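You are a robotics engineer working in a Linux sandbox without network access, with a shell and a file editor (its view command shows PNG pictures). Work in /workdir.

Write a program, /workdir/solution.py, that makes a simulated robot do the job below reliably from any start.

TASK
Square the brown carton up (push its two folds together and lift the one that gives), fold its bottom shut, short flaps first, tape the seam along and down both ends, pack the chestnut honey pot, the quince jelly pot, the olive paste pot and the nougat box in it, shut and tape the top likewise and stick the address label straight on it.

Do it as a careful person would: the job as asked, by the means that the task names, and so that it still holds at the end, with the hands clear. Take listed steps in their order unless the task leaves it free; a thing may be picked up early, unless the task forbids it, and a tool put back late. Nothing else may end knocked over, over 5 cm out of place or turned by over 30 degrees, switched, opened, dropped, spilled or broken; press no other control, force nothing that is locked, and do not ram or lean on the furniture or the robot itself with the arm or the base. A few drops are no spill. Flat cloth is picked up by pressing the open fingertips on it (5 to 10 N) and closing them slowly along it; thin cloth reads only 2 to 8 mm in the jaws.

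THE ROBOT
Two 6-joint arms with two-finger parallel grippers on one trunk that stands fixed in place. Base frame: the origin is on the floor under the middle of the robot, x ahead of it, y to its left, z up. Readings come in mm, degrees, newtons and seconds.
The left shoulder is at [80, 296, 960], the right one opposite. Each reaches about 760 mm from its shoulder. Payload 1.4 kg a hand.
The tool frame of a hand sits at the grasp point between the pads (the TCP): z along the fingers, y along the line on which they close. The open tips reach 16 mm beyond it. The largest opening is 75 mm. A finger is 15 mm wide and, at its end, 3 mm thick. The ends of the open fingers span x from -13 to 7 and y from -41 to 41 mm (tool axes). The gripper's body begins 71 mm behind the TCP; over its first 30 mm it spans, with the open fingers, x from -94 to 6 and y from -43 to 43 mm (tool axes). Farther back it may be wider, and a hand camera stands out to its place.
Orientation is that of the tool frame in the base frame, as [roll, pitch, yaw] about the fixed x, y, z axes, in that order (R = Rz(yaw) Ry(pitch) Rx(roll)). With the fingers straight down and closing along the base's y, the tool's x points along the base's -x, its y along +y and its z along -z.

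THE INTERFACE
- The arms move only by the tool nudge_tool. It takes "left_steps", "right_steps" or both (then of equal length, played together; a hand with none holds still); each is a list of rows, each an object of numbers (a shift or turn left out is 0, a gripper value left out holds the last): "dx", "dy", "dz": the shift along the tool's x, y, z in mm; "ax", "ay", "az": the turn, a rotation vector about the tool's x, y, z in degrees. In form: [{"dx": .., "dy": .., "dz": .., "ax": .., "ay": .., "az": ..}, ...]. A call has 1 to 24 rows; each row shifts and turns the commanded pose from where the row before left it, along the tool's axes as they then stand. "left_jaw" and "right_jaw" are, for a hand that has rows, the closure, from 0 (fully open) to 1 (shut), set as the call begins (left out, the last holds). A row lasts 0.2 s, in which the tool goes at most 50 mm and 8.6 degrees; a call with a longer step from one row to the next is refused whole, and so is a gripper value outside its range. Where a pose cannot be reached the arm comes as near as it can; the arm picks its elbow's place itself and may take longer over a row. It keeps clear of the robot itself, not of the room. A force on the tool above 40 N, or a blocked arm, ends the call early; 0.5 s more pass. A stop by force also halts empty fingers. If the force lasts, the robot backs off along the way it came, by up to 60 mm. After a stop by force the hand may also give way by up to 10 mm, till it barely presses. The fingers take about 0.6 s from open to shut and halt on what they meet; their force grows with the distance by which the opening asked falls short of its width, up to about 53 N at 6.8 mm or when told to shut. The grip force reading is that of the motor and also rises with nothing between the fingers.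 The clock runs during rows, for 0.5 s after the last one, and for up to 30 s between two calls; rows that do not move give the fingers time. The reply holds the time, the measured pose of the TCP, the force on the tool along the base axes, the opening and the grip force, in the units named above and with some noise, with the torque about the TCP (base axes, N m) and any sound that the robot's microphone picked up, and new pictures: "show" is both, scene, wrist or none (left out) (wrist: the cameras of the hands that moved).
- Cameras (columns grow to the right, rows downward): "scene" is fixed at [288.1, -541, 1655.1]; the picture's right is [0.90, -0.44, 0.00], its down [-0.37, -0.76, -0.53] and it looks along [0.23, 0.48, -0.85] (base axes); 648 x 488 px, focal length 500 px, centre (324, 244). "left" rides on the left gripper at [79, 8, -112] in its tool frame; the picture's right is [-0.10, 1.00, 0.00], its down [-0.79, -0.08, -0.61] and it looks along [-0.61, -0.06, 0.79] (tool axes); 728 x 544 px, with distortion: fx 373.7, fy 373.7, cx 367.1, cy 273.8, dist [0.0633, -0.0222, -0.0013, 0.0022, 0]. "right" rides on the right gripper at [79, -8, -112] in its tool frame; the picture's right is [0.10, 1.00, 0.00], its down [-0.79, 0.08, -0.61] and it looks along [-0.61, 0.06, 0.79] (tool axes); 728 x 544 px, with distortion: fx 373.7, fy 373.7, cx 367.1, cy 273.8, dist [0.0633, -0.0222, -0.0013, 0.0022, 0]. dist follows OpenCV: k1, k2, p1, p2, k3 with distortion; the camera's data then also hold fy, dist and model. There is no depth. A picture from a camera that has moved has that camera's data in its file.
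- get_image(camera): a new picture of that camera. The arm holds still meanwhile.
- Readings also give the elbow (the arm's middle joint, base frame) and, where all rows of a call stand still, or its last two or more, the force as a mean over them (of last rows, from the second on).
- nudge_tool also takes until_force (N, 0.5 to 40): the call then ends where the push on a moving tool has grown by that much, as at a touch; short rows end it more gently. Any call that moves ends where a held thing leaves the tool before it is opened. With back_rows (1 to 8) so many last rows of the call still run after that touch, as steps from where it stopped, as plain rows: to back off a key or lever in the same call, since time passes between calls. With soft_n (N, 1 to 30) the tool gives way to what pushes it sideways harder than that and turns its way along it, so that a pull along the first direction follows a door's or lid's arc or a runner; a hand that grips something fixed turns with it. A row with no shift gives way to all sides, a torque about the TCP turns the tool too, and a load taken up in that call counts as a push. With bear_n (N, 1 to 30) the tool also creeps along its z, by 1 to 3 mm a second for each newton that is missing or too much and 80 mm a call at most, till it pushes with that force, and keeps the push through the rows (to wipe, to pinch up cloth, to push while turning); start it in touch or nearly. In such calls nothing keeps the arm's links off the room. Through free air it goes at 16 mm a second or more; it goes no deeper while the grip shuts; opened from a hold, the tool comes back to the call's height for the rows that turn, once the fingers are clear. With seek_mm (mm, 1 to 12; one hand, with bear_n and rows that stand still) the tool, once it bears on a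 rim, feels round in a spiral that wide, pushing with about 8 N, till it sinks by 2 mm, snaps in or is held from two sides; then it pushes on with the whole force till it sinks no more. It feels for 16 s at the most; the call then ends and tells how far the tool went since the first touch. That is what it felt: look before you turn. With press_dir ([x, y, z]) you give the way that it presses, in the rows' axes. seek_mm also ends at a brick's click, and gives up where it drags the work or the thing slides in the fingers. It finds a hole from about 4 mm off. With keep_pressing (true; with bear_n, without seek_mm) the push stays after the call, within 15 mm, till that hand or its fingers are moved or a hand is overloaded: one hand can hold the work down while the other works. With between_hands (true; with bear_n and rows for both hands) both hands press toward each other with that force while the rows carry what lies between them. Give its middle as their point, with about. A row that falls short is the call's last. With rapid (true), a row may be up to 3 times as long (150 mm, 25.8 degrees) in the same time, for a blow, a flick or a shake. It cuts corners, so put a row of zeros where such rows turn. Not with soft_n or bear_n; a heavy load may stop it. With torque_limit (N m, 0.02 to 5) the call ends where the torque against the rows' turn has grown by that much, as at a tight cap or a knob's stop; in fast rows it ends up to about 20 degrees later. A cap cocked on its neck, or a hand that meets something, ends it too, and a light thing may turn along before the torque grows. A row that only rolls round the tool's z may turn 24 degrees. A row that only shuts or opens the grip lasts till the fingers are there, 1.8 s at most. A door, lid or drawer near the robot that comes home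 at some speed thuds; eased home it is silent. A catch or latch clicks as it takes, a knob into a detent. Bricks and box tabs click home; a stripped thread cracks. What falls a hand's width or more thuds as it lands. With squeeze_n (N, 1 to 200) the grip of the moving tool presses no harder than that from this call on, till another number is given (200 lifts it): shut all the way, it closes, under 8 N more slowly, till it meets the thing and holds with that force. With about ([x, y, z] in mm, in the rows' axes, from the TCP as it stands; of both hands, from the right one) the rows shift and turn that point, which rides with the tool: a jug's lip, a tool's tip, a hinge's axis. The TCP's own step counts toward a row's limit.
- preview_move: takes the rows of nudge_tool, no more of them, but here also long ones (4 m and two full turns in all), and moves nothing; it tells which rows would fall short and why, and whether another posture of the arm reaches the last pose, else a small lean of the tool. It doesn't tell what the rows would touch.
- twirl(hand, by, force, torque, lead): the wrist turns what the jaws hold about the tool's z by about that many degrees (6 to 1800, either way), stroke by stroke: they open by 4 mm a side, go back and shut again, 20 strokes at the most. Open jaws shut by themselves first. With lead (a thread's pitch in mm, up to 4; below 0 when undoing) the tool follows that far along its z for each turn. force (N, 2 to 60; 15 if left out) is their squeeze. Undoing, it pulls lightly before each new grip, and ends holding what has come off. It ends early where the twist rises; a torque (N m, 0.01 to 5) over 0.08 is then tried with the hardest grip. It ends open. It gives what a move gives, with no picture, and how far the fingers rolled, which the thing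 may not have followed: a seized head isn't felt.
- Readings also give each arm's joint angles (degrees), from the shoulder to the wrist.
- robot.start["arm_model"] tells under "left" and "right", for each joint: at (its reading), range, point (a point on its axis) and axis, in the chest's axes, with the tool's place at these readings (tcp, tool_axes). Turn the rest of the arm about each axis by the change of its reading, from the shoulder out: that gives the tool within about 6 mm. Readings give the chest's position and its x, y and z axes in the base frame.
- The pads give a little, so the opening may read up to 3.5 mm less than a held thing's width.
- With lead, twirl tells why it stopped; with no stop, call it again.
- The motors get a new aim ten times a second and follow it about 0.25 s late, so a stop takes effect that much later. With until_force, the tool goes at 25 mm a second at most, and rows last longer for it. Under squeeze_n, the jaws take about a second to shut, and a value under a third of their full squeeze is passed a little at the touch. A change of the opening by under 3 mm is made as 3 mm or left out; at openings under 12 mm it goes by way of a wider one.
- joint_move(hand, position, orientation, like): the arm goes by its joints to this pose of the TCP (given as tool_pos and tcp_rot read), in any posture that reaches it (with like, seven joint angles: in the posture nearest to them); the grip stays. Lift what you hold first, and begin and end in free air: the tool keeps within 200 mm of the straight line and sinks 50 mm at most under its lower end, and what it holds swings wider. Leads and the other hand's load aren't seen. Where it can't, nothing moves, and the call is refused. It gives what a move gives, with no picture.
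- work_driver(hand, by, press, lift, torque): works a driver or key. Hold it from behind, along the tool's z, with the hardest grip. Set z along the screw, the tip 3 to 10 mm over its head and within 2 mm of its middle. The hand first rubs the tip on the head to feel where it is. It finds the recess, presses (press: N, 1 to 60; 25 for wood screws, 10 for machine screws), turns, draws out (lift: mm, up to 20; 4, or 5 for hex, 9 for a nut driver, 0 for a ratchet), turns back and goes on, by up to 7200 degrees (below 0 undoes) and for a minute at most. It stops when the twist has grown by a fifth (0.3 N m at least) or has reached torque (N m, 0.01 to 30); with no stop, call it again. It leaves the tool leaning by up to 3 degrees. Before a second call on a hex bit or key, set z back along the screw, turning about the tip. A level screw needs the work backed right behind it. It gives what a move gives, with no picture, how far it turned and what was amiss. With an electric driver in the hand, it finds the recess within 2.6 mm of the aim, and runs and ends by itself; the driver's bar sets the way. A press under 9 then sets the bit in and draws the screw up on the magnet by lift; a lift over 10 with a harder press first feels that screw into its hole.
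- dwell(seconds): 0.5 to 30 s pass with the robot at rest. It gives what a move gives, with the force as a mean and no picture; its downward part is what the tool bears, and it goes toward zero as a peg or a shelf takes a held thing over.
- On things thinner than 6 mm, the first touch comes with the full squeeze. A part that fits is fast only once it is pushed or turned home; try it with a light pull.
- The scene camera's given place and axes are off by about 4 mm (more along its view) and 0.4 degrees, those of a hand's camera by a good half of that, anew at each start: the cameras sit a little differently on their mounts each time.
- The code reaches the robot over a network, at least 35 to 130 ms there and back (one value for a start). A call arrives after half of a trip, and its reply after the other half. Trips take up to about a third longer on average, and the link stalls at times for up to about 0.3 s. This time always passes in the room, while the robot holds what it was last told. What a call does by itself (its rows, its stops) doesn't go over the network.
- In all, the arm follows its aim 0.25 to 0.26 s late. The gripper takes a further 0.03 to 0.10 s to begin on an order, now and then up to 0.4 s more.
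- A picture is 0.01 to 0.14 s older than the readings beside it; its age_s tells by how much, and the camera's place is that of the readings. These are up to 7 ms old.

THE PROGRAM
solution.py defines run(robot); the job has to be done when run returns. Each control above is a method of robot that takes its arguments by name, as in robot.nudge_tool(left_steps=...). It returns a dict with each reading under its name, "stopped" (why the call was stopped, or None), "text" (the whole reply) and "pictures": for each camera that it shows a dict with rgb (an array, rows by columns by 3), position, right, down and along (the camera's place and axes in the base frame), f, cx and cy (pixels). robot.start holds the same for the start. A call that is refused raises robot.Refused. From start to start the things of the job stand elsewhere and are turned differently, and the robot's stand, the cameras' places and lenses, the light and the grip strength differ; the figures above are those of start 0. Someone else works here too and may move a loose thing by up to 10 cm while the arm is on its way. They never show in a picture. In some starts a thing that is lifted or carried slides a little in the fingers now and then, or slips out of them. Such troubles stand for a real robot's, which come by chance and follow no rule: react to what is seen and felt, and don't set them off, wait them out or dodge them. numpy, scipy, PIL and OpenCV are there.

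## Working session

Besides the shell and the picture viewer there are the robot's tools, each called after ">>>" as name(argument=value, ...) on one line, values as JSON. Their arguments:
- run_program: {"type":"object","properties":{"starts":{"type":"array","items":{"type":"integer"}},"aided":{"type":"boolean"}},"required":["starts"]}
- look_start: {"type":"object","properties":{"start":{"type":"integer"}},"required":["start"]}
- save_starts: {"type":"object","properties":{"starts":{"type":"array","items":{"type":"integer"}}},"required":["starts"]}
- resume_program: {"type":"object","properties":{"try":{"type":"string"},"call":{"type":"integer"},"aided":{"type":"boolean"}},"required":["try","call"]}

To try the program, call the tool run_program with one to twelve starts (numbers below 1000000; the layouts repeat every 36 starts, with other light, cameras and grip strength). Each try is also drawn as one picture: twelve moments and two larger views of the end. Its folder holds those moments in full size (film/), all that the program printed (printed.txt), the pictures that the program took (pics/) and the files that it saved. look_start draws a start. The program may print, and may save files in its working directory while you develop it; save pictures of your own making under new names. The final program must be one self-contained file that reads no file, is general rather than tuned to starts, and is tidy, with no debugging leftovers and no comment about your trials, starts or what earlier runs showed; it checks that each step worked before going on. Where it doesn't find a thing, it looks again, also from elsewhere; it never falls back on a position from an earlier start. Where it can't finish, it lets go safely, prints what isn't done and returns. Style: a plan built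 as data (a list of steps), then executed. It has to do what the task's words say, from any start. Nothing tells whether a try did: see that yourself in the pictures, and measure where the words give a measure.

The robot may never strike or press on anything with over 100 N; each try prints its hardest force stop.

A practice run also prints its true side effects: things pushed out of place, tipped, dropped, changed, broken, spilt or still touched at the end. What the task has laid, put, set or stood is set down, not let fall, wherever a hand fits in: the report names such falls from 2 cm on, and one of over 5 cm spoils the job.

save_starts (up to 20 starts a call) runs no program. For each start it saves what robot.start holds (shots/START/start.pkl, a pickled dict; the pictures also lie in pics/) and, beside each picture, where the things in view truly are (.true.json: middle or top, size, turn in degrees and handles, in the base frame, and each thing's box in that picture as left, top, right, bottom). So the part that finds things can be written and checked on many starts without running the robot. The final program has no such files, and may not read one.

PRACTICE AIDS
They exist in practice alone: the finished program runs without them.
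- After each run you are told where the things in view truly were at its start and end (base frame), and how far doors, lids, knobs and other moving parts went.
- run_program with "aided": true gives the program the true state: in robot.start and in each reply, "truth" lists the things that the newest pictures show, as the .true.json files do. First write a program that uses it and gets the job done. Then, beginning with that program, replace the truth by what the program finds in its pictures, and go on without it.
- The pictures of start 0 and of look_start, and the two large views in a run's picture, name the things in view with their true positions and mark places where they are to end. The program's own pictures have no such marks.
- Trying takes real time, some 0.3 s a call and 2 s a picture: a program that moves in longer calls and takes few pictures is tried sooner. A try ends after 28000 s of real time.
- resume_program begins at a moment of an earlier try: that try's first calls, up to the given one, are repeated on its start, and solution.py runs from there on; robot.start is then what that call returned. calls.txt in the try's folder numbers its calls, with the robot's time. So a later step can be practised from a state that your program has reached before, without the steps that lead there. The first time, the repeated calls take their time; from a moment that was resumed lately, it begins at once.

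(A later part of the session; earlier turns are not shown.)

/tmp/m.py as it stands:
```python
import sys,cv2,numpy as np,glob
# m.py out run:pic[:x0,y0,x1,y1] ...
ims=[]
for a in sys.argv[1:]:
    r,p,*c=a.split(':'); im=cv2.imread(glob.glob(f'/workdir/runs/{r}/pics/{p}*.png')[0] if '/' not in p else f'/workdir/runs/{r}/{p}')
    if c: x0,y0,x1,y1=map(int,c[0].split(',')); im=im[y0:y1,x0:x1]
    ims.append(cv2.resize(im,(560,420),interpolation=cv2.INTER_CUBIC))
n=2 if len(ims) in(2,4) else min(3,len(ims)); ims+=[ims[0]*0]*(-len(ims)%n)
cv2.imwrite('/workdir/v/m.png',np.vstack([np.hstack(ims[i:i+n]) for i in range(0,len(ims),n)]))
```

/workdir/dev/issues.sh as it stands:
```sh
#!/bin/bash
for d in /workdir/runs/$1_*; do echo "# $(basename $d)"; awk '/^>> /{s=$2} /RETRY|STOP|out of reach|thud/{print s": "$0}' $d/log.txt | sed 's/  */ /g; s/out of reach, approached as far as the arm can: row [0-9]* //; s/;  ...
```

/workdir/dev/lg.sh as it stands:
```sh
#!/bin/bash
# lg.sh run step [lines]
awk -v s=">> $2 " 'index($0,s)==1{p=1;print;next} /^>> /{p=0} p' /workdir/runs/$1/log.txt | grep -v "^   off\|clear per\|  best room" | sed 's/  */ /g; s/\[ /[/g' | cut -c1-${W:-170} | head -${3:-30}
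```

>>> run_program(starts=[243,246,250,252,229,249], aided=true)

```text
start 243: the program ran to its end; ended at 238 s after 150 calls; force stops 0; side effects: pk honey was dropped, not set down; chestnut honey pot was let fall 10 cm into its place; picture: runs/115_start243/film.png
truly, at the start (base frame, mm): brown carton middle [444.0, -172.0, 722.0], turned -83.0 degrees; chestnut honey pot middle [328.0, 14.0, 753.0], turned -130.0 degrees; brown carton inside top [400.0, -177.0, 803.0], turned -83.0 degrees; quince jelly pot middle [330.0, 103.0, 753.0], turned 80.0 degrees; olive paste pot middle [483.0, 23.0, 753.0], turned -167.0 degrees; nougat box middle [471.0, 157.0, 755.0], turned 25.0 degrees; address label middle [593.0, 58.0, 795.0], turned -80.0 degrees; brown carton left bottom flap middle [354.0, -153.0, 728.0], turned to 0.0 degrees (shut 90.0, open 0.0); brown carton front bottom flap middle [354.0, -183.0, 722.0], turned to 0.0 degrees (shut 90.0, open 0.0); brown carton left wall middle [440.0, -142.0, 728.0], turned to 2.0 degrees (shut 90.0, open 0.0); brown carton back bottom flap middle [373.0, -342.0, 731.0], turned to 0.0 degrees (shut 90.0, open 0.0); brown carton back wall middle [464.0, -331.0, 731.0], turned to 178.0 degrees (shut 90.0, open 0.0); brown carton left top flap middle [527.0, -131.0, 728.0], turned to 0.0 degrees (shut 90.0, open 0.0); brown carton right bottom flap middle [381.0, -371.0, 725.0], turned to -0.0 degrees (shut 90.0, open 0.0); brown carton front top flap middle [535.0, -161.0, 722.0], turned to 0.0 degrees (shut 90.0, open 0.0); brown carton right wall middle [468.0, -361.0, 725.0], turned to 2.0 degrees (shut 90.0, open 0.0)
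truly, at the end (base frame, mm): brown carton middle [445.0, -174.0, 722.0], turned -83.0 degrees; chestnut honey pot middle [426.0, -17.0, 746.0], turned 129.0 degrees; brown carton inside top [401.0, -179.0, 803.0], turned -83.0 degrees; quince jelly pot middle [330.0, 103.0, 753.0], turned 80.0 degrees; olive paste pot middle [485.0, 24.0, 753.0], turned -167.0 degrees; nougat box middle [471.0, 157.0, 755.0], turned 25.0 degrees; address label middle [593.0, 58.0, 795.0], turned -80.0 degrees; brown carton back bottom flap middle [374.0, -344.0, 731.0], turned to 0.0 degrees (shut 90.0, open 0.0); brown carton right bottom flap middle [381.0, -373.0, 725.0], turned to -0.0 degrees (shut 90.0, open 0.0); brown carton back wall middle [465.0, -333.0, 731.0], turned to 178.0 degrees (shut 90.0, open 0.0); brown carton right wall middle [468.0, -363.0, 725.0], turned to 2.0 degrees (shut 90.0, open 0.0); brown carton front bottom flap middle [355.0, -185.0, 722.0], turned to 0.0 degrees (shut 90.0, open 0.0); red tape gun middle [483.0, -527.0, 749.0], turned 8.0 degrees; brown carton left bottom flap middle [355.0, -155.0, 728.0], turned to 0.0 degrees (shut 90.0, open 0.0); brown carton back top flap middle [555.0, -322.0, 731.0], turned to -0.0 degrees (shut 90.0, open 0.0); brown carton right top flap middle [555.0, -352.0, 725.0], turned to 0.0 degrees (shut 90.0, open 0.0)
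truly, parts that move: brown carton left bottom flap turns from 90 (shut) to 0 (open) degrees: 0 at the start, 0 to 0 on the way, 0 at the end; brown carton front bottom flap turns from 90 (shut) to 0 (open) degrees: 0 at the start, 0 to 0 on the way, 0 at the end; brown carton left wall turns from 90 (shut) to 0 (open) degrees: 2 at the start, 2 to 2 on the way, 2 at the end; brown carton back bottom flap turns from 90 (shut) to 0 (open) degrees: 0 at the start, 0 to 0 on the way, 0 at the end; brown carton back wall turns from 90 (shut) to 0 (open) degrees: 178 at the start, 178 to 178 on the way, 178 at the end; brown carton left top flap turns from 90 (shut) to 0 (open) degrees: 0 at the start, 0 to 0 on the way, 0 at the end; brown carton right bottom flap turns from 90 (shut) to 0 (open) degrees: -0 at the start, -0 to -0 on the way, -0 at the end; brown carton front top flap turns from 90 (shut) to 0 (open) degrees: 0 at the start, 0 to 0 on the way, 0 at the end
2 lay the carton out: Trouble('the chestnut honey pot is not in the fingers') @attempt 218s cpu10

start 246: the program ran to its end; ended at 738 s after 417 calls; force stops 0; side effects: none; picture: runs/115_start246/film.png
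truly, at the start (base frame, mm): brown carton middle [485.0, -49.0, 722.0], turned -76.0 degrees; chestnut honey pot middle [413.0, 235.0, 753.0], turned -85.0 degrees; brown carton inside top [442.0, -59.0, 803.0], turned -76.0 degrees; quince jelly pot middle [517.0, 216.0, 753.0], turned -144.0 degrees; olive paste pot middle [507.0, 300.0, 753.0], turned 178.0 degrees; nougat box middle [525.0, 130.0, 755.0], turned -158.0 degrees; address label middle [719.0, 159.0, 795.0], turned -113.0 degrees; brown carton left bottom flap middle [393.0, -40.0, 728.0], turned to 0.0 degrees (shut 90.0, open 0.0); brown carton front bottom flap middle [396.0, -71.0, 722.0], turned to 0.0 degrees (shut 90.0, open 0.0); brown carton back bottom flap middle [434.0, -226.0, 731.0], turned to 0.0 degrees (shut 90.0, open 0.0); brown carton left wall middle [478.0, -19.0, 728.0], turned to 2.0 degrees (shut 90.0, open 0.0); brown carton back wall middle [523.0, -204.0, 731.0], turned to 178.0 degrees (shut 90.0, open 0.0); brown carton left top flap middle [563.0, 1.0, 728.0], turned to 0.0 degrees (shut 90.0, open 0.0); brown carton front top flap middle [574.0, -27.0, 722.0], turned to 0.0 degrees (shut 90.0, open 0.0)
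truly, at the end (base frame, mm): brown carton middle [525.0, -59.0, 851.0], turned 124.0 degrees; chestnut honey pot middle [413.0, 235.0, 753.0], turned -85.0 degrees; quince jelly pot middle [517.0, 216.0, 753.0], turned -144.0 degrees; olive paste pot middle [507.0, 300.0, 753.0], turned 178.0 degrees; nougat box middle [427.0, 404.0, 755.0], turned -159.0 degrees; address label middle [719.0, 159.0, 795.0], turned -113.0 degrees; brown carton back bottom flap middle [415.0, -132.0, 928.0], turned to 51.3 degrees (shut 90.0, open 0.0); brown carton back wall middle [389.0, -150.0, 851.0], turned to 90.1 degrees (shut 90.0, open 0.0); brown carton left bottom flap middle [497.0, -163.0, 900.0], turned to 87.3 degrees (shut 90.0, open 0.0); red tape gun middle [486.0, -506.0, 769.0], turned 71.0 degrees; brown carton left wall middle [519.0, -197.0, 851.0], turned to 89.9 degrees (shut 90.0, open 0.0); brown carton back top flap middle [389.0, -149.0, 760.0], turned to 0.3 degrees (shut 90.0, open 0.0); brown carton right bottom flap middle [417.0, -45.0, 900.0], turned to 87.3 degrees (shut 90.0, open 0.0); brown carton front bottom flap middle [498.0, -76.0, 927.0], turned to 52.0 degrees (shut 90.0, open 0.0); brown carton left top flap middle [520.0, -198.0, 764.0], turned to -1.1 degrees (shut 90.0, open 0.0); brown carton right wall middle [395.0, -11.0, 851.0], turned to 89.9 degrees (shut 90.0, open 0.0)
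truly, parts that move: brown carton left bottom flap turns from 90 (shut) to 0 (open) degrees: 0 at the start, -1.4 to 99.1 on the way, 87.3 at the end; brown carton front bottom flap turns from 90 (shut) to 0 (open) degrees: 0 at the start, -6.1 to 90.3 on the way, 52 at the end; brown carton back bottom flap turns from 90 (shut) to 0 (open) degrees: 0 at the start, -51.2 to 90.3 on the way, 51.3 at the end; brown carton left wall turns from 90 (shut) to 0 (open) degrees: 2 at the start, 2 to 133.6 on the way, 89.9 at the end; brown carton back wall turns from 90 (shut) to 0 (open) degrees: 178 at the start, 46.4 to 178 on the way, 90.1 at the end; brown carton left top flap turns from 90 (shut) to 0 (open) degrees: 0 at the start, -1.2 to 0 on the way, -1.1 at the end; brown carton front top flap turns from 90 (shut) to 0 (open) degrees: 0 at the start, -0.6 to 5.9 on the way, 1.1 at the end; brown carton back top flap turns from 90 (shut) to 0 (open) degrees: 0 at the start, -5.9 to 1 on the way, 0.3 at the end
9 tape its bottom: Trouble('the tape gun is not to be seen') @attempt 803s cpu35

start 250: the program ran to its end; ended at 823 s after 475 calls; force stops 0; side effects: none; picture: runs/115_start250/film.png
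truly, at the start (base frame, mm): brown carton middle [454.0, -152.0, 722.0], turned -105.0 degrees; chestnut honey pot middle [303.0, 65.0, 753.0], turned -157.0 degrees; brown carton inside top [411.0, -140.0, 803.0], turned -105.0 degrees; quince jelly pot middle [389.0, 290.0, 753.0], turned -97.0 degrees; olive paste pot middle [431.0, 62.0, 753.0], turned -42.0 degrees; nougat box middle [448.0, 179.0, 755.0], turned 22.0 degrees; address label middle [561.0, 64.0, 795.0], turned -69.0 degrees; brown carton left bottom flap middle [377.0, -100.0, 728.0], turned to 0.0 degrees (shut 90.0, open 0.0); brown carton front bottom flap middle [366.0, -128.0, 722.0], turned to 0.0 degrees (shut 90.0, open 0.0); brown carton back bottom flap middle [324.0, -283.0, 731.0], turned to 0.0 degrees (shut 90.0, open 0.0); brown carton left wall middle [462.0, -123.0, 728.0], turned to 2.0 degrees (shut 90.0, open 0.0); brown carton back wall middle [412.0, -306.0, 731.0], turned to 178.0 degrees (shut 90.0, open 0.0); brown carton left top flap middle [546.0, -146.0, 728.0], turned to 0.0 degrees (shut 90.0, open 0.0); brown carton front top flap middle [542.0, -176.0, 722.0], turned to 0.0 degrees (shut 90.0, open 0.0); small sauce bottle middle [390.0, 779.0, 800.0], turned -90.0 degrees; brown carton back top flap middle [500.0, -330.0, 731.0], turned to 0.0 degrees (shut 90.0, open 0.0)
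truly, at the end (base frame, mm): brown carton middle [473.0, -94.0, 851.0], turned 119.0 degrees; chestnut honey pot middle [405.0, 422.0, 753.0], turned -50.0 degrees; brown carton inside top [402.0, -134.0, 896.0], turned 119.0 degrees; quince jelly pot middle [389.0, 290.0, 753.0], turned -97.0 degrees; olive paste pot middle [485.0, 333.0, 753.0], turned -111.0 degrees; nougat box middle [448.0, 179.0, 755.0], turned 22.0 degrees; address label middle [561.0, 64.0, 795.0], turned -69.0 degrees; brown carton back bottom flap middle [358.0, -158.0, 928.0], turned to 51.3 degrees (shut 90.0, open 0.0); brown carton back wall middle [330.0, -174.0, 851.0], turned to 90.1 degrees (shut 90.0, open 0.0); brown carton left bottom flap middle [436.0, -196.0, 900.0], turned to 87.2 degrees (shut 90.0, open 0.0); brown carton left wall middle [456.0, -232.0, 851.0], turned to 89.9 degrees (shut 90.0, open 0.0); brown carton back top flap middle [331.0, -173.0, 760.0], turned to 1.8 degrees (shut 90.0, open 0.0); brown carton front bottom flap middle [445.0, -110.0, 928.0], turned to 51.4 degrees (shut 90.0, open 0.0); brown carton right bottom flap middle [367.0, -72.0, 900.0], turned to 87.2 degrees (shut 90.0, open 0.0); brown carton left top flap middle [456.0, -232.0, 764.0], turned to -0.4 degrees (shut 90.0, open 0.0); brown carton right wall middle [347.0, -36.0, 851.0], turned to 89.9 degrees (shut 90.0, open 0.0)
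truly, parts that move: brown carton left bottom flap turns from 90 (shut) to 0 (open) degrees: 0 at the start, 0 to 99.8 on the way, 87.2 at the end; brown carton front bottom flap turns from 90 (shut) to 0 (open) degrees: 0 at the start, -3 to 90.3 on the way, 51.4 at the end; brown carton back bottom flap turns from 90 (shut) to 0 (open) degrees: 0 at the start, -61.6 to 90.3 on the way, 51.3 at the end; brown carton left wall turns from 90 (shut) to 0 (open) degrees: 2 at the start, 2 to 132.4 on the way, 89.9 at the end; brown carton back wall turns from 90 (shut) to 0 (open) degrees: 178 at the start, 47.6 to 178 on the way, 90.1 at the end; brown carton left top flap turns from 90 (shut) to 0 (open) degrees: 0 at the start, -0.4 to 1.4 on the way, -0.4 at the end; brown carton front top flap turns from 90 (shut) to 0 (open) degrees: 0 at the start, -0.7 to 3 on the way, -0.7 at the end; brown carton back top flap turns from 90 (shut) to 0 (open) degrees: 0 at the start, -1.4 to 1.8 on the way, 1.8 at the end
9 tape its bottom: Trouble('the tape gun is not to be seen') @attempt 915s cpu44

start 252: the program ran to its end; ended at 776 s after 452 calls; force stops 0; side effects: none; picture: runs/115_start252/film.png
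truly, at the start (base frame, mm): brown carton middle [441.0, -71.0, 722.0], turned -73.0 degrees; chestnut honey pot middle [611.0, 291.0, 753.0], turned 149.0 degrees; brown carton inside top [398.0, -84.0, 803.0], turned -73.0 degrees; quince jelly pot middle [414.0, 142.0, 753.0], turned -2.0 degrees; olive paste pot middle [475.0, 221.0, 753.0], turned -7.0 degrees; nougat box middle [464.0, 318.0, 755.0], turned 105.0 degrees; address label middle [606.0, 160.0, 795.0], turned -95.0 degrees; brown carton left bottom flap middle [348.0, -68.0, 728.0], turned to 0.0 degrees (shut 90.0, open 0.0); brown carton front bottom flap middle [353.0, -98.0, 722.0], turned to 0.0 degrees (shut 90.0, open 0.0); brown carton left wall middle [432.0, -42.0, 728.0], turned to 2.0 degrees (shut 90.0, open 0.0); brown carton back bottom flap middle [400.0, -251.0, 731.0], turned to 0.0 degrees (shut 90.0, open 0.0); brown carton right bottom flap middle [413.0, -278.0, 725.0], turned to -0.0 degrees (shut 90.0, open 0.0); brown carton left top flap middle [515.0, -17.0, 728.0], turned to 0.0 degrees (shut 90.0, open 0.0); brown carton back wall middle [487.0, -224.0, 731.0], turned to 178.0 degrees (shut 90.0, open 0.0); brown carton front top flap middle [528.0, -45.0, 722.0], turned to 0.0 degrees (shut 90.0, open 0.0); brown carton right wall middle [496.0, -253.0, 725.0], turned to 2.0 degrees (shut 90.0, open 0.0)
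truly, at the end (base frame, mm): brown carton middle [493.0, -79.0, 851.0], turned 119.0 degrees; chestnut honey pot middle [611.0, 291.0, 753.0], turned 149.0 degrees; quince jelly pot middle [385.0, 465.0, 753.0], turned 18.0 degrees; olive paste pot middle [475.0, 221.0, 753.0], turned -7.0 degrees; nougat box middle [464.0, 318.0, 755.0], turned 105.0 degrees; address label middle [606.0, 160.0, 795.0], turned -95.0 degrees; brown carton back bottom flap middle [377.0, -142.0, 927.0], turned to 51.6 degrees (shut 90.0, open 0.0); brown carton back wall middle [349.0, -158.0, 851.0], turned to 90.1 degrees (shut 90.0, open 0.0); brown carton left bottom flap middle [455.0, -181.0, 900.0], turned to 87.3 degrees (shut 90.0, open 0.0); brown carton left wall middle [475.0, -216.0, 851.0], turned to 89.9 degrees (shut 90.0, open 0.0); brown carton back top flap middle [350.0, -157.0, 760.0], turned to 1.2 degrees (shut 90.0, open 0.0); brown carton front bottom flap middle [465.0, -94.0, 927.0], turned to 51.7 degrees (shut 90.0, open 0.0); brown carton left top flap middle [475.0, -216.0, 764.0], turned to 0.3 degrees (shut 90.0, open 0.0); brown carton right bottom flap middle [387.0, -56.0, 900.0], turned to 87.3 degrees (shut 90.0, open 0.0); red tape gun middle [603.0, -487.0, 769.0], turned 116.0 degrees
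truly, parts that move: brown carton left bottom flap turns from 90 (shut) to 0 (open) degrees: 0 at the start, 0 to 99.3 on the way, 87.3 at the end; brown carton front bottom flap turns from 90 (shut) to 0 (open) degrees: 0 at the start, -2.1 to 90.3 on the way, 51.7 at the end; brown carton left wall turns from 90 (shut) to 0 (open) degrees: 2 at the start, 2 to 133.1 on the way, 89.9 at the end; brown carton back bottom flap turns from 90 (shut) to 0 (open) degrees: 0 at the start, -60.2 to 90.3 on the way, 51.6 at the end; brown carton right bottom flap turns from 90 (shut) to 0 (open) degrees: -0 at the start, -13.5 to 99.5 on the way, 87.3 at the end; brown carton left top flap turns from 90 (shut) to 0 (open) degrees: 0 at the start, 0 to 0.3 on the way, 0.3 at the end; brown carton back wall turns from 90 (shut) to 0 (open) degrees: 178 at the start, 46.9 to 178 on the way, 90.1 at the end; brown carton front top flap turns from 90 (shut) to 0 (open) degrees: 0 at the start, -0.5 to 2.1 on the way, 1.1 at the end
9 tape its bottom: Trouble('the tape gun is not to be seen') @attempt 848s cpu38

start 229: the program ran to its end; ended at 882 s after 511 calls; force stops 0; side effects: none; picture: runs/115_start229/film.png
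truly, at the start (base frame, mm): brown carton middle [399.0, -224.0, 722.0], turned -101.0 degrees; chestnut honey pot middle [366.0, -6.0, 753.0], turned -16.0 degrees; brown carton inside top [356.0, -215.0, 803.0], turned -101.0 degrees; quince jelly pot middle [385.0, 82.0, 753.0], turned 166.0 degrees; olive paste pot middle [391.0, 177.0, 753.0], turned -12.0 degrees; nougat box middle [553.0, 198.0, 755.0], turned -94.0 degrees; address label middle [573.0, 63.0, 795.0], turned -117.0 degrees; brown carton left bottom flap middle [319.0, -178.0, 728.0], turned to 0.0 degrees (shut 90.0, open 0.0); brown carton front bottom flap middle [310.0, -206.0, 722.0], turned to 0.0 degrees (shut 90.0, open 0.0); brown carton left wall middle [405.0, -194.0, 728.0], turned to 2.0 degrees (shut 90.0, open 0.0); brown carton left top flap middle [491.0, -211.0, 728.0], turned to 0.0 degrees (shut 90.0, open 0.0); brown carton front top flap middle [489.0, -242.0, 722.0], turned to 0.0 degrees (shut 90.0, open 0.0); brown carton back bottom flap middle [279.0, -363.0, 731.0], turned to 0.0 degrees (shut 90.0, open 0.0); brown carton back wall middle [369.0, -381.0, 731.0], turned to 178.0 degrees (shut 90.0, open 0.0); brown carton right bottom flap middle [277.0, -393.0, 725.0], turned to -0.0 degrees (shut 90.0, open 0.0); label feeder middle [596.0, 51.0, 757.0], turned -117.0 degrees
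truly, at the end (base frame, mm): brown carton middle [479.0, -86.0, 851.0], turned 122.0 degrees; chestnut honey pot middle [423.0, 297.0, 753.0], turned -177.0 degrees; quince jelly pot middle [326.0, 253.0, 753.0], turned -140.0 degrees; olive paste pot middle [391.0, 177.0, 753.0], turned -12.0 degrees; nougat box middle [553.0, 198.0, 755.0], turned -94.0 degrees; address label middle [573.0, 63.0, 795.0], turned -117.0 degrees; brown carton back bottom flap middle [367.0, -156.0, 927.0], turned to 51.6 degrees (shut 90.0, open 0.0); brown carton back wall middle [340.0, -173.0, 851.0], turned to 90.1 degrees (shut 90.0, open 0.0); brown carton left bottom flap middle [447.0, -190.0, 900.0], turned to 87.2 degrees (shut 90.0, open 0.0); brown carton left wall middle [469.0, -224.0, 851.0], turned to 89.9 degrees (shut 90.0, open 0.0); brown carton back top flap middle [341.0, -173.0, 760.0], turned to 1.5 degrees (shut 90.0, open 0.0); brown carton front bottom flap middle [452.0, -103.0, 927.0], turned to 51.6 degrees (shut 90.0, open 0.0); brown carton right bottom flap middle [372.0, -69.0, 900.0], turned to 87.3 degrees (shut 90.0, open 0.0); brown carton left top flap middle [469.0, -224.0, 764.0], turned to -0.0 degrees (shut 90.0, open 0.0); red tape gun middle [505.0, -504.0, 747.0], turned 145.0 degrees
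truly, parts that move: brown carton left bottom flap turns from 90 (shut) to 0 (open) degrees: 0 at the start, 0 to 98.2 on the way, 87.2 at the end; brown carton front bottom flap turns from 90 (shut) to 0 (open) degrees: 0 at the start, -2.2 to 90.3 on the way, 51.6 at the end; brown carton left wall turns from 90 (shut) to 0 (open) degrees: 2 at the start, 2 to 129.6 on the way, 89.9 at the end; brown carton left top flap turns from 90 (shut) to 0 (open) degrees: 0 at the start, -1 to 0 on the way, -0 at the end; brown carton front top flap turns from 90 (shut) to 0 (open) degrees: 0 at the start, -1 to 3 on the way, -0.3 at the end; brown carton back bottom flap turns from 90 (shut) to 0 (open) degrees: 0 at the start, -58.7 to 90.3 on the way, 51.6 at the end; brown carton back wall turns from 90 (shut) to 0 (open) degrees: 178 at the start, 50.4 to 178 on the way, 90.1 at the end; brown carton right bottom flap turns from 90 (shut) to 0 (open) degrees: -0 at the start, -16.3 to 98.8 on the way, 87.3 at the end
9 tape its bottom: Trouble('the tape gun is not to be seen') @attempt 965s cpu46

start 249: the program ran to its end; ended at 854 s after 502 calls; force stops 0; side effects: none; picture: runs/115_start249/film.png
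truly, at the start (base frame, mm): brown carton middle [445.0, -180.0, 722.0], turned -90.0 degrees; chestnut honey pot middle [295.0, -5.0, 753.0], turned -156.0 degrees; brown carton inside top [400.0, -180.0, 803.0], turned -90.0 degrees; quince jelly pot middle [359.0, 137.0, 753.0], turned 119.0 degrees; olive paste pot middle [467.0, -20.0, 753.0], turned 8.0 degrees; nougat box middle [470.0, 124.0, 755.0], turned 159.0 degrees; address label middle [560.0, 40.0, 795.0], turned -90.0 degrees; brown carton left bottom flap middle [358.0, -150.0, 728.0], turned to 0.0 degrees (shut 90.0, open 0.0); brown carton front bottom flap middle [354.0, -180.0, 722.0], turned to 0.0 degrees (shut 90.0, open 0.0); brown carton left wall middle [445.0, -150.0, 728.0], turned to 2.0 degrees (shut 90.0, open 0.0); brown carton back bottom flap middle [354.0, -340.0, 731.0], turned to 0.0 degrees (shut 90.0, open 0.0); brown carton left top flap middle [532.0, -150.0, 728.0], turned to 0.0 degrees (shut 90.0, open 0.0); brown carton right bottom flap middle [357.0, -370.0, 725.0], turned to -0.0 degrees (shut 90.0, open 0.0); brown carton front top flap middle [536.0, -180.0, 722.0], turned to 0.0 degrees (shut 90.0, open 0.0); brown carton back wall middle [445.0, -340.0, 731.0], turned to 178.0 degrees (shut 90.0, open 0.0); brown carton right wall middle [445.0, -370.0, 725.0], turned to 2.0 degrees (shut 90.0, open 0.0)
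truly, at the end (base frame, mm): brown carton middle [494.0, -80.0, 851.0], turned 120.0 degrees; chestnut honey pot middle [435.0, 345.0, 753.0], turned 21.0 degrees; quince jelly pot middle [444.0, 238.0, 753.0], turned 49.0 degrees; olive paste pot middle [327.0, 182.0, 753.0], turned -127.0 degrees; nougat box middle [470.0, 124.0, 755.0], turned 159.0 degrees; address label middle [560.0, 40.0, 795.0], turned -90.0 degrees; brown carton back bottom flap middle [380.0, -145.0, 927.0], turned to 51.5 degrees (shut 90.0, open 0.0); brown carton back wall middle [352.0, -161.0, 851.0], turned to 90.1 degrees (shut 90.0, open 0.0); brown carton left bottom flap middle [458.0, -182.0, 900.0], turned to 87.2 degrees (shut 90.0, open 0.0); brown carton left wall middle [479.0, -218.0, 851.0], turned to 89.9 degrees (shut 90.0, open 0.0); brown carton back top flap middle [353.0, -161.0, 760.0], turned to 1.6 degrees (shut 90.0, open 0.0); brown carton front bottom flap middle [466.0, -96.0, 927.0], turned to 51.5 degrees (shut 90.0, open 0.0); brown carton left top flap middle [479.0, -218.0, 764.0], turned to -0.3 degrees (shut 90.0, open 0.0); brown carton right bottom flap middle [388.0, -59.0, 900.0], turned to 87.2 degrees (shut 90.0, open 0.0)
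truly, parts that move: brown carton left bottom flap turns from 90 (shut) to 0 (open) degrees: 0 at the start, -1.2 to 97.4 on the way, 87.2 at the end; brown carton front bottom flap turns from 90 (shut) to 0 (open) degrees: 0 at the start, -1.9 to 90.3 on the way, 51.5 at the end; brown carton left wall turns from 90 (shut) to 0 (open) degrees: 2 at the start, 2 to 132 on the way, 89.9 at the end; brown carton back bottom flap turns from 90 (shut) to 0 (open) degrees: 0 at the start, -60.7 to 90.3 on the way, 51.5 at the end; brown carton left top flap turns from 90 (shut) to 0 (open) degrees: 0 at the start, -0.3 to 0 on the way, -0.3 at the end; brown carton right bottom flap turns from 90 (shut) to 0 (open) degrees: -0 at the start, -16.9 to 97.4 on the way, 87.2 at the end; brown carton front top flap turns from 90 (shut) to 0 (open) degrees: 0 at the start, -1.4 to 4 on the way, -1.4 at the end; brown carton back wall turns from 90 (shut) to 0 (open) degrees: 178 at the start, 48 to 178 on the way, 90.1 at the end
9 tape its bottom: Trouble('the tape gun is not to be seen') @attempt 933s cpu40
```

```bash
cd /workdir && W=190 dev/lg.sh 115_start243 2 24; for s in 246 250 252 229 249; do echo "# $s"; grep -h "DROP\|\[drop\]\|   gun \|^turn\|   draw\|\[fail\]" runs/115_start$s/log.txt | sed 's/  */ /g; s/#[0-9]* .*!red/!red/' | cut -c1-110 | tr '\n' '|'; echo; done; python /tmp/m.py $(for s in 243 246 250 252 229 249; do echo 115_start$s:$(ls runs/115_start$s/pics | grep scene.png | tail -1 | cut -d_ -f1); done)
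```

```text
>> 2 lay the carton out 93s
right [10.8 7.6 35.5] [387.4 -82.2 889.6] [90.4 20.7 -37.5] [45.8 -40.5 -79.1]
slide [434.8 -168.8 7.4] [480.5 -129.3 -27.6] 37
chestnut honey pot [27.3 34.2 0.9] 5.0 0 1
gone 3
 grasp [-1.5 1.4 0.8 -0.2 0.5 0.7] 51.2
 STOP#68 stopped in row 5 (left hand): the held thing left the tool; the commanded pose is now the measured one
 #68 heard: thud
RETRY stopped in row 5 (left hand): the held thing left the tool; the commanded pose is now the measured one
right [10.5 9. 32. ] [367. -86.2 889.6] [87.9 28.4 -38.4] [44.3 -38.3 -81.1]
slide [434.8 -168.8 7.4] [464.2 -124.2 -20.6] 40
chestnut honey pot [40.8 23.5 1.6] -8.0 0 1
gone 94
chestnut honey pot [43.1 20.2 2.3] -19.0 0 1
gone 11
 grasp [-1.7 0.1 -2.5 -0. 0.5 -0.3] 29.6
RETRY the chestnut honey pot is not in the fingers
 STOP#95 stopped in row 3 (left hand): the held thing left the tool; the commanded pose is now the measured one
right [10.2 8.9 33.2] [377.6 -86.8 889.6] [89.5 23. -38.2] [44.8 -38.9 -80.5]
slide [434.8 -168.8 7.4] [473.9 -127.2 -24.7] 37
chestnut honey pot [19.8 33.5 0.5] -4.0 0 1
gone 18
chestnut honey pot [25.1 15.9 1.5] -9.0 0 1
gone 7
# 246
 gun [ 765.4 -445.6] 16 2| gun [ 765.9 -445. ] 15 2|turn [-39.4 34.1 0. 0. 0. 40. ] 92.0| gun [ 700.9 -324.7] 54 4| [fail] !red tape gun[486,-506,769] y71 t90 bT0 lT-1|
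# 250
 gun [ 588.9 -525.6] 21 2| gun [ 589.7 -522.9] 21 2|DROP 0.0| [drop] #370 bB90 fB90 lB90 rB90 C[485,-91,851] y120 t90 bT1 fT1 rT0| [fail] !red tape gun[578,-472,769] y121 t90 bT2 lT-0|
# 252
 gun [ 681.8 -451.7] 22 2| gun [ 681.6 -451.3] 22 2|turn [-30.5 25. 0. 0. 0. 30. ] 115.0| gun [ 629.2 -358.9] 51 4|DROP 0.0| [drop] #367 bB90 fB90 lB90 rB90 C[491,-88,851] y119 t90 bT0 fT2 rT0| [fail] !red tape gun[603,-487,769] y116 t90 bT1 lT0|
# 229
 gun [ 604.2 -600.8] 19 4| gun [ 606.3 -599.3] 19 5|turn [-12.9 15.1 0. 0. 0. 15. ] 116.0| gun [ 588.1 -549.3] 33 4|DROP 0.0| [drop] #424 bB90 fB90 lB90 rB90 C[475,-91,851] y120 t90 lw89 bT0 rT1| [fail] !red tape gun[505,-504,747] y145 t176 bT2 lT-0|
# 249
 gun [ 612.3 -586.2] 10 2| gun [ 612.8 -586.6] 10 2|turn [-14.7 22. 0. 0. 0. 20. ] 78.0| gun [ 600.2 -522. ] 28 5|DROP 0.0| [drop] #390 bB90 fB90 lB90 rB90 C[504,-86,851] y123 t90 bT0 fT1 rT0| gun [ 659.9 -268.4] 97 4|turn [-177.4 -125.8 0. 0. 0. -67. ] 78.0| draw [ 5. -1.1 -1.1] [-59.9 -19.4 -25.2]| draw [ 4. -0.9 -1.9] [-96.7 -34.4 -23.6]| gun [ 717.7 -272.1] 86 2|turn [-208.7 -130.6 0. 0. 0. -56.3] 78.0| draw [ 2.4 -0.6 -1.1] [-62.1 -0.3 -28.6]| draw [ 5.1 -0.5 -2. ] [-104.7 -18.5 -30.6]| [fail] #502 bB52 fB52 lB87 rB87 C[494,-80,851] y120 t90 lw90 bT2 lT-0|
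```

View /workdir/v/m.png

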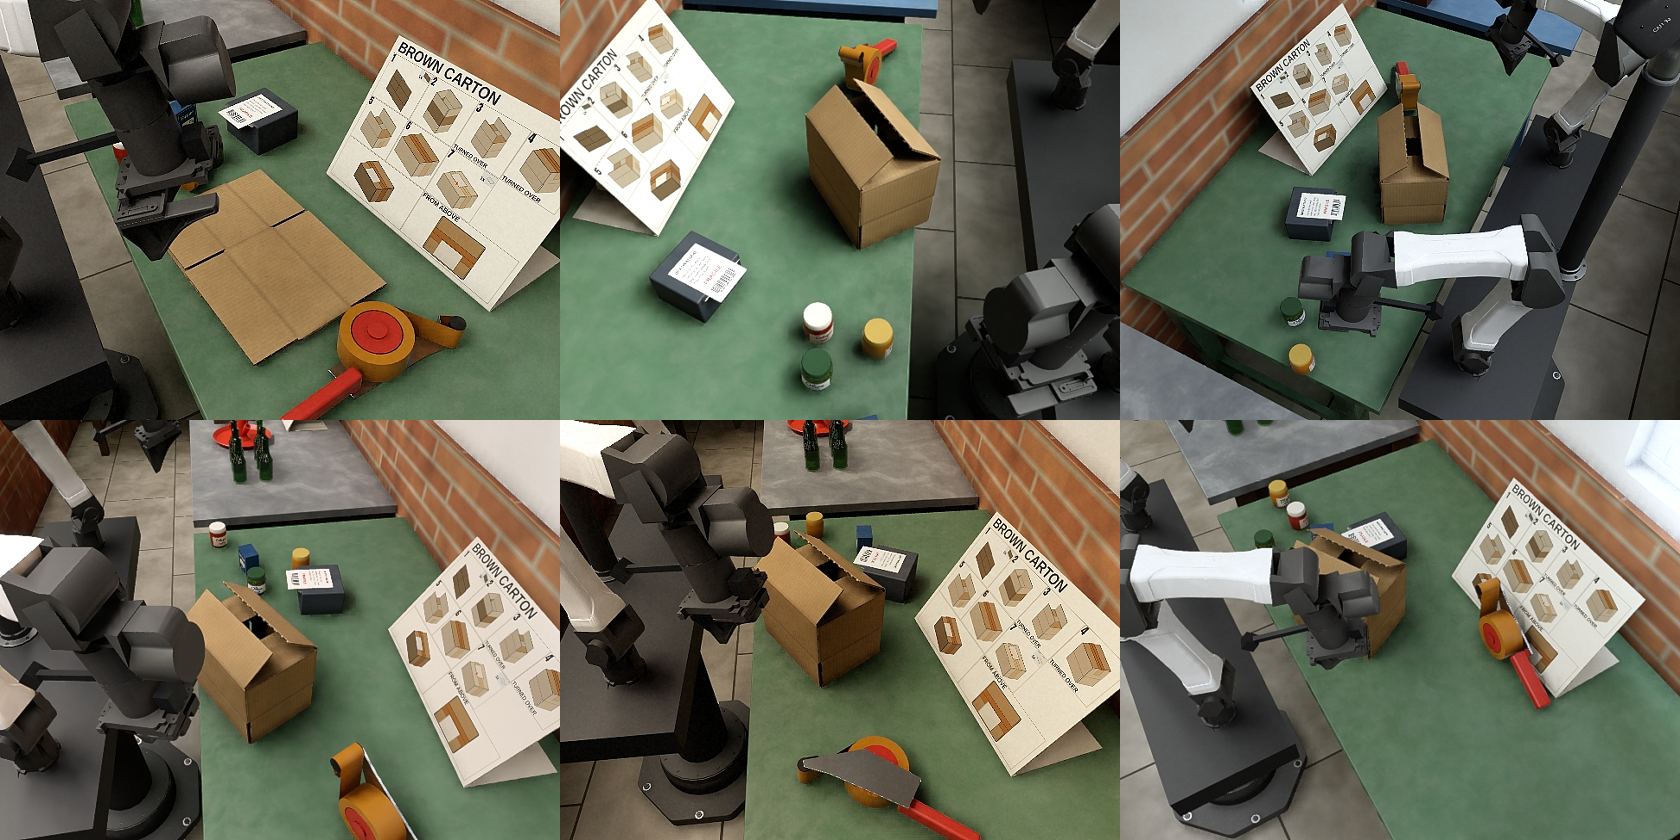

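```bash
cd /workdir && cp dev/solution_110.py /tmp/keep.py; sed -n 1,56p src/b_vision.py; sed -n 89,207p src/b_vision.py; sed -n 141,173p src/a_geom.py
```

```text
# ---------------------------------------------------------------- pictures

TABLE_TINT = vec(-0.23, -0.25)


def ramp(values, zero, one):
    return np.clip((values - zero) / (one - zero), 0, 1)


def log_colours(rgb):
    """Per pixel: log(red / green), log(blue / green), log(green)."""
    level = np.log(cv2.GaussianBlur(rgb.astype(np.float32), (0, 0), 0.8) + 4)
    return np.dstack([level[..., 0] - level[..., 1], level[..., 2] - level[..., 1], level[..., 1]])


def colour_cast(rgb):
    """A camera's colour cast and brightness, taken from the green table."""
    colours = log_colours(rgb)
    green = (colours[..., 0] < -0.05) & (colours[..., 1] < -0.1) & (colours[..., 2] > 3.8)
    if green.mean() < 0.01:
        return vec(0, 0, 4.8)
    return np.median(colours[green], 0) - np.r_[TABLE_TINT, 0]


COLOURS = {
    'table': lambda r, b, v: ramp(r, -0.04, -0.14) * ramp(b, 0, -0.1) * ramp(b, -0.85, -0.5) * ramp(v, -1.3, -0.9),
    'card': lambda r, b, v: (np.minimum(ramp(r, -0.2, 0.17), ramp(b, -0.1, -0.32)) * ramp(r, 0.5, 0.36)
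                             * ramp(b, -0.85, -0.62) * ramp(v, -2.0, -1.3)),
    'red': lambda r, b, v: ramp(r, 0.1, 0.8) * ramp(b, -0.9, -0.55),
    'tape': lambda r, b, v: ramp(b, -0.45, -0.95) * ramp(r, 0.0, 0.25),
    'yellow': lambda r, b, v: ramp(r, -0.1, 0.02) * ramp(r, 0.32, 0.22) * ramp(b, -0.4, -0.52) * ramp(b, -1.0, -0.8),
    'olive': lambda r, b, v: ramp(b, -0.45, -0.75) * ramp(r, 0.1, -0.05),
    'other': lambda r, b, v: np.maximum.reduce([ramp(r, -0.18, 0), ramp(b, -0.4, -0.8), ramp(b, -0.15, 0.2)]),
    'white': lambda r, b, v: ramp(np.hypot(r, b), 0.3, 0.1) * ramp(v, -0.1, 0.4),
    'shaded white': lambda r, b, v: ramp(np.hypot(r, b), 0.36, 0.22) * ramp(v, -0.8, -0.3),
    'blue': lambda r, b, v: ramp(b - r, 0.15, 0.6),
    'dark': lambda r, b, v: ramp(np.hypot(r + 0.06, b - 0.05), 0.26, 0.14) * ramp(v, 0.25, -0.1),
    'taped card': lambda *tint: np.minimum(COLOURS['card'](*tint) + COLOURS['tape'](*tint), 1),
}


def camera_frame(picture):
    axes_given = np.array([picture['right'], picture['down'], picture['along']], float).T
    return pose(picture['position'], Rotation.from_matrix(axes_given).as_matrix())


def own_hand_parts(width):
    """Convex parts of the gripper in the tool frame."""
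    fingers = [[(x, s * (width / 2 + y), z) for x, y, z in
                [(-13, 0, 14), (7, 0, 14), (-13, 4, 14), (7, 4, 14), (5, 0, -68), (5, 28, -68), (5, 28, -55),
                 (-92, 0, -68), (-92, 28, -68), (-92, 0, -55), (-92, 28, -55)]] for s in (-1, 1)]
    return [np.array(finger, float) for finger in fingers] + [block((-94, 8), (-46, 46), (-112, -61)).corners()]


        for part in parts:
            if self.local(part, frame)[:, 2].max() > 8:
                hull = cv2.convexHull(np.clip(self.project(part, frame) * 8, -2e5, 2e5).astype(np.int32))
                cv2.fillConvexPoly(mask, hull, 1, shift=3)
        return cv2.dilate(mask, np.ones((2 * grow + 1,) * 2)) if grow else mask

    def hide_balls(self, middles, radii):
        for pixel, depth, radius in zip(self.project(middles), self.local(middles)[:, 2], radii):
            if depth > radius + 20 and np.abs(pixel).max() < 3000:
                cv2.circle(self.hidden, tuple(int(p) for p in pixel), int((radius + 5) * self.focal[0] / depth), 1, -1)

    def at(self, image, pixels, outside=0.0, order=1):
        return map_coordinates(image, [pixels[..., 1], pixels[..., 0]], order=order, cval=outside)

    def sees(self, points):
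        return (self.at(self.hidden, self.project(points), 1, 0) == 0) & (self.local(points)[..., 2] > 20)

    def sample(self, colour, points):
        """How much of the colour shows at these points; 0 where they can't be seen."""
        return self.at(self.like(colour), self.project(points)) * self.sees(points)


def rim_samples(view, frame, parts, hidden, gap):
    """Points along the outline of convex parts: (corner, corner, share), their pixels and outward normals."""
    corners, pairs, first = view.project(np.vstack(parts), frame), [], 0
    ahead = view.local(np.vstack(parts), frame)[:, 2] > 15
    for part in parts:
        hull = first + cv2.convexHull(corners[first:first + len(part)].astype(np.float32), returnPoints=False).ravel()
        if ahead[hull].all() and len(hull) > 2:
            pairs += list(zip(hull, np.roll(hull, -1)))
        first += len(part)
    pairs = np.array(pairs, int).reshape(-1, 2)
    counts = np.clip(norm(corners[pairs[:, 1]] - corners[pairs[:, 0]]) / gap + 0.7, 0, 40).astype(int)
    a, b = np.repeat(pairs, counts, 0).T
    share = np.concatenate([(np.arange(n) + 0.5) / n for n in counts if n] or [[]])[:, None]
    points = np.vstack(parts)
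    pixels = view.project(points[a] * (1 - share) + points[b] * share, frame)
    along = unit(corners[b] - corners[a])
    normals = np.c_[along[:, 1], -along[:, 0]]
    covered = view.outline(parts, frame)
    free = view.at(hidden, pixels, 1, 0) == 0
    for out in (1.6, 5):
        free &= view.at(covered, pixels + out * normals, 1, 0) == 0
    return a[free], b[free], share[free], pixels[free], normals[free]


def find_steps(view, image, hidden, pixels, normals, reach, width=3):
    """Where the image drops most along each normal: distance in pixels, and size of the drop."""
    steps = np.arange(-reach - width, reach + width + 1)
    lines = pixels[:, None] + steps[None, :, None] * normals[:, None]
    values, blind = view.at(image, lines), view.at(hidden, lines, 1, 0)
    count = 2 * reach + 1
    drop = sum(values[:, width - k:][:, :count] - values[:, width + k:][:, :count] for k in range(1, width + 1)) / width
    drop[(blind[:, :count] + blind[:, 2 * width:]) > 0] = 0
    best = np.clip((drop * (1 - 0.3 * (steps[width:-width] / reach) ** 2)).argmax(1), 1, count - 2)
    before, peak, after = (drop[np.arange(len(best)), best + k] for k in (-1, 0, 1))
    return best - reach + np.clip(0.5 * (before - after) / np.minimum(before - 2 * peak + after, -1e-6), -1, 1), peak


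class Fit:
    """Fits the outlines of a model to pictures.

    shape(values) gives {colour: convex parts}; screens, in the same form, are where outlines can't be told.
    Each camera may also lie a little off its frame. With sway, the cameras' frames depend on further
    unknowns: sway(view, extra) gives the frame.
    """

    def __init__(self, shape, guess, spread, views, reach=24, screens=(), sway=None, extra_spread=(), gap=12):
        self.shape, self.views, self.gap = shape, views, gap
        self.sway = sway or (lambda view, extra: view.frame)
        self.own, self.shared = len(guess), len(guess) + len(extra_spread)
        slack = [vec(.8, .8, .8, .12, .12, .12) if sway else vec(2.5, 2.5, 2.5, .5, .5, .5) for _ in views]
        self.prior = np.r_[guess, np.zeros(len(extra_spread) + 6 * len(views))]
        self.spread = np.concatenate([spread, extra_spread] + slack)
        self.all = self.prior.copy()
        self.hidden = [{colour: view.hidden | view.outline(parts, grow=2) for colour, parts in dict(screens).items()}
                       for view in views]
        for radius in [r for r in (48, 36, 24, 24, 16, 16, 10, 10, 6, 4, 4) if r <= reach]:
            self.improve(radius)
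        self.values, self.extra = self.all[:self.own], self.all[self.own:self.shared]

    def frame(self, index, values=None):
        values = self.all if values is None else values
        return nudged(self.sway(self.views[index], values[self.own:self.shared]), values[self.shared + 6 * index:][:6])

    def improve(self, radius):
        tiny, unit_steps = 1e-3, np.eye(len(self.all))
        shapes = [self.shape(self.all[:self.own] + tiny * step[:self.own]) for step in unit_steps[:self.own]]
        shape, slopes, misses, looked = self.shape(self.all[:self.own]), [], [], 0
        for index, view in enumerate(self.views):
            frame = self.frame(index)
            others = [*range(self.own, self.shared), *range(self.shared + 6 * index, self.shared + 6 * index + 6)]
            frames = [self.frame(index, self.all + tiny * unit_steps[k]) for k in others]
            for colour, parts in shape.items():
                hidden = self.hidden[index].get(colour, view.hidden)
                a, b, share, pixels, normals = rim_samples(view, frame, parts, hidden, self.gap)
                miss, drop = find_steps(view, view.like(colour), hidden, pixels, normals, radius)
                good, looked = drop > 0.3, looked + len(a)

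                def across(model, camera):
                    points = np.vstack(model[colour])
                    moved = view.project(points[a] * (1 - share) + points[b] * share, camera) - pixels
                    return (moved * normals).sum(1)[good] / tiny
                slope = np.zeros((good.sum(), len(self.all)))
                slope[:, :self.own] = np.transpose([across(model, frame) for model in shapes])
                slope[:, others] = np.transpose([across(shape, camera) for camera in frames])
                slopes.append(slope)
                misses.append(miss[good])
        slope, miss, scale = np.vstack(slopes), np.concatenate(misses), max(radius / 4, 0.9)
        change, stiffness = np.zeros(len(self.all)), self.spread ** -2.0
        for soften in (3, 1.5, 1, 1):
            weight = 1 / (1 + ((miss - slope @ change) / (scale * soften)) ** 2) / (2 * scale) ** 2
            system = slope.T @ (slope * weight[:, None]) + np.diag(stiffness)
            change = np.linalg.solve(system, slope.T @ (weight * miss) + stiffness * (self.prior - self.all))
        self.all = self.all + change
        self.matched = int((np.abs(miss - slope @ change) < 2).sum())
        self.quality = self.matched / max(looked, 1)



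class Box:
    """A block, given by the frame at its middle and its size."""

    def __init__(self, frame, size):
        self.frame, self.half = frame, np.asarray(size, float) / 2

    def moved(self, frame):
        return type(self)(frame @ self.frame, 2 * self.half)

    def corners(self):
        return place(self.frame, CORNERS * self.half)

    def balls(self, radius):
        """Balls (x, y, z, radius) on a grid that fills the block."""
        inner = np.maximum(self.half - 0.6 * radius, 0)
        grid = np.meshgrid(*[np.linspace(-h, h, int(np.ceil(h / radius / 1.1)) + 1) for h in inner])
        middles = place(self.frame, np.reshape(grid, (3, -1)).T)
        return np.c_[middles, np.full(len(middles), radius)]

    def distance(self, points):
        out = self.beyond((points - self.frame[..., None, :3, 3]) @ self.frame[..., :3, :3])
        return norm(np.maximum(out, 0)) + np.minimum(out.max(-1), 0)

    def beyond(self, local):
        return np.abs(local) - self.half


def drum(x, y, radius, levels, count=20):
    angles = np.arange(count) * 360 / count
    return np.array([(x + radius * cos(a), y + radius * sin(a), z) for a in angles for z in levels])
```

```bash
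cd /workdir && for s in 243 246 250 252 229 249; do echo "$s: $(ls runs/115_start$s/pics | grep png | tail -16 | sed 's/.png//; s/_scene/s/; s/_right/r/; s/_left/l/' | tr '\n' ' ')"; done; L(){ ls runs/115_start$1/pics | grep $2.png | tail -$3 | head -1 | cut -d_ -f1; }; python /tmp/m.py 115_start243:$(L 243 left 3) 115_start246:$(L 246 right 3) 115_start250:$(L 250 right 4) 115_start252:$(L 252 right 5) 115_start229:$(L 229 right 5) 115_start249:$(L 249 right 4)
```

```text
243: 123s 125l 127l 128s 130l 131s 145l 146s 149l 150s 152l 154l 155s 172s 173l 174r 
246: 420s 422r 424r 426r 428r 432s 434l 436r 439s 441r 443r 445r 447r 451s 452l 453r 
250: 482s 484r 486r 488r 490r 494s 496l 498r 501s 503r 505r 507r 509r 513s 514l 515r 
252: 457s 459r 461r 463r 465r 469s 471l 473r 476s 478r 480r 482r 484r 488s 489l 490r 
229: 516s 518r 520r 522r 524r 528s 530l 532r 535s 537r 539r 541r 543r 547s 548l 549r 
249: 507s 509r 511r 513r 515r 519s 521l 523r 526s 528r 530r 532r 534r 538s 539l 540r 
```

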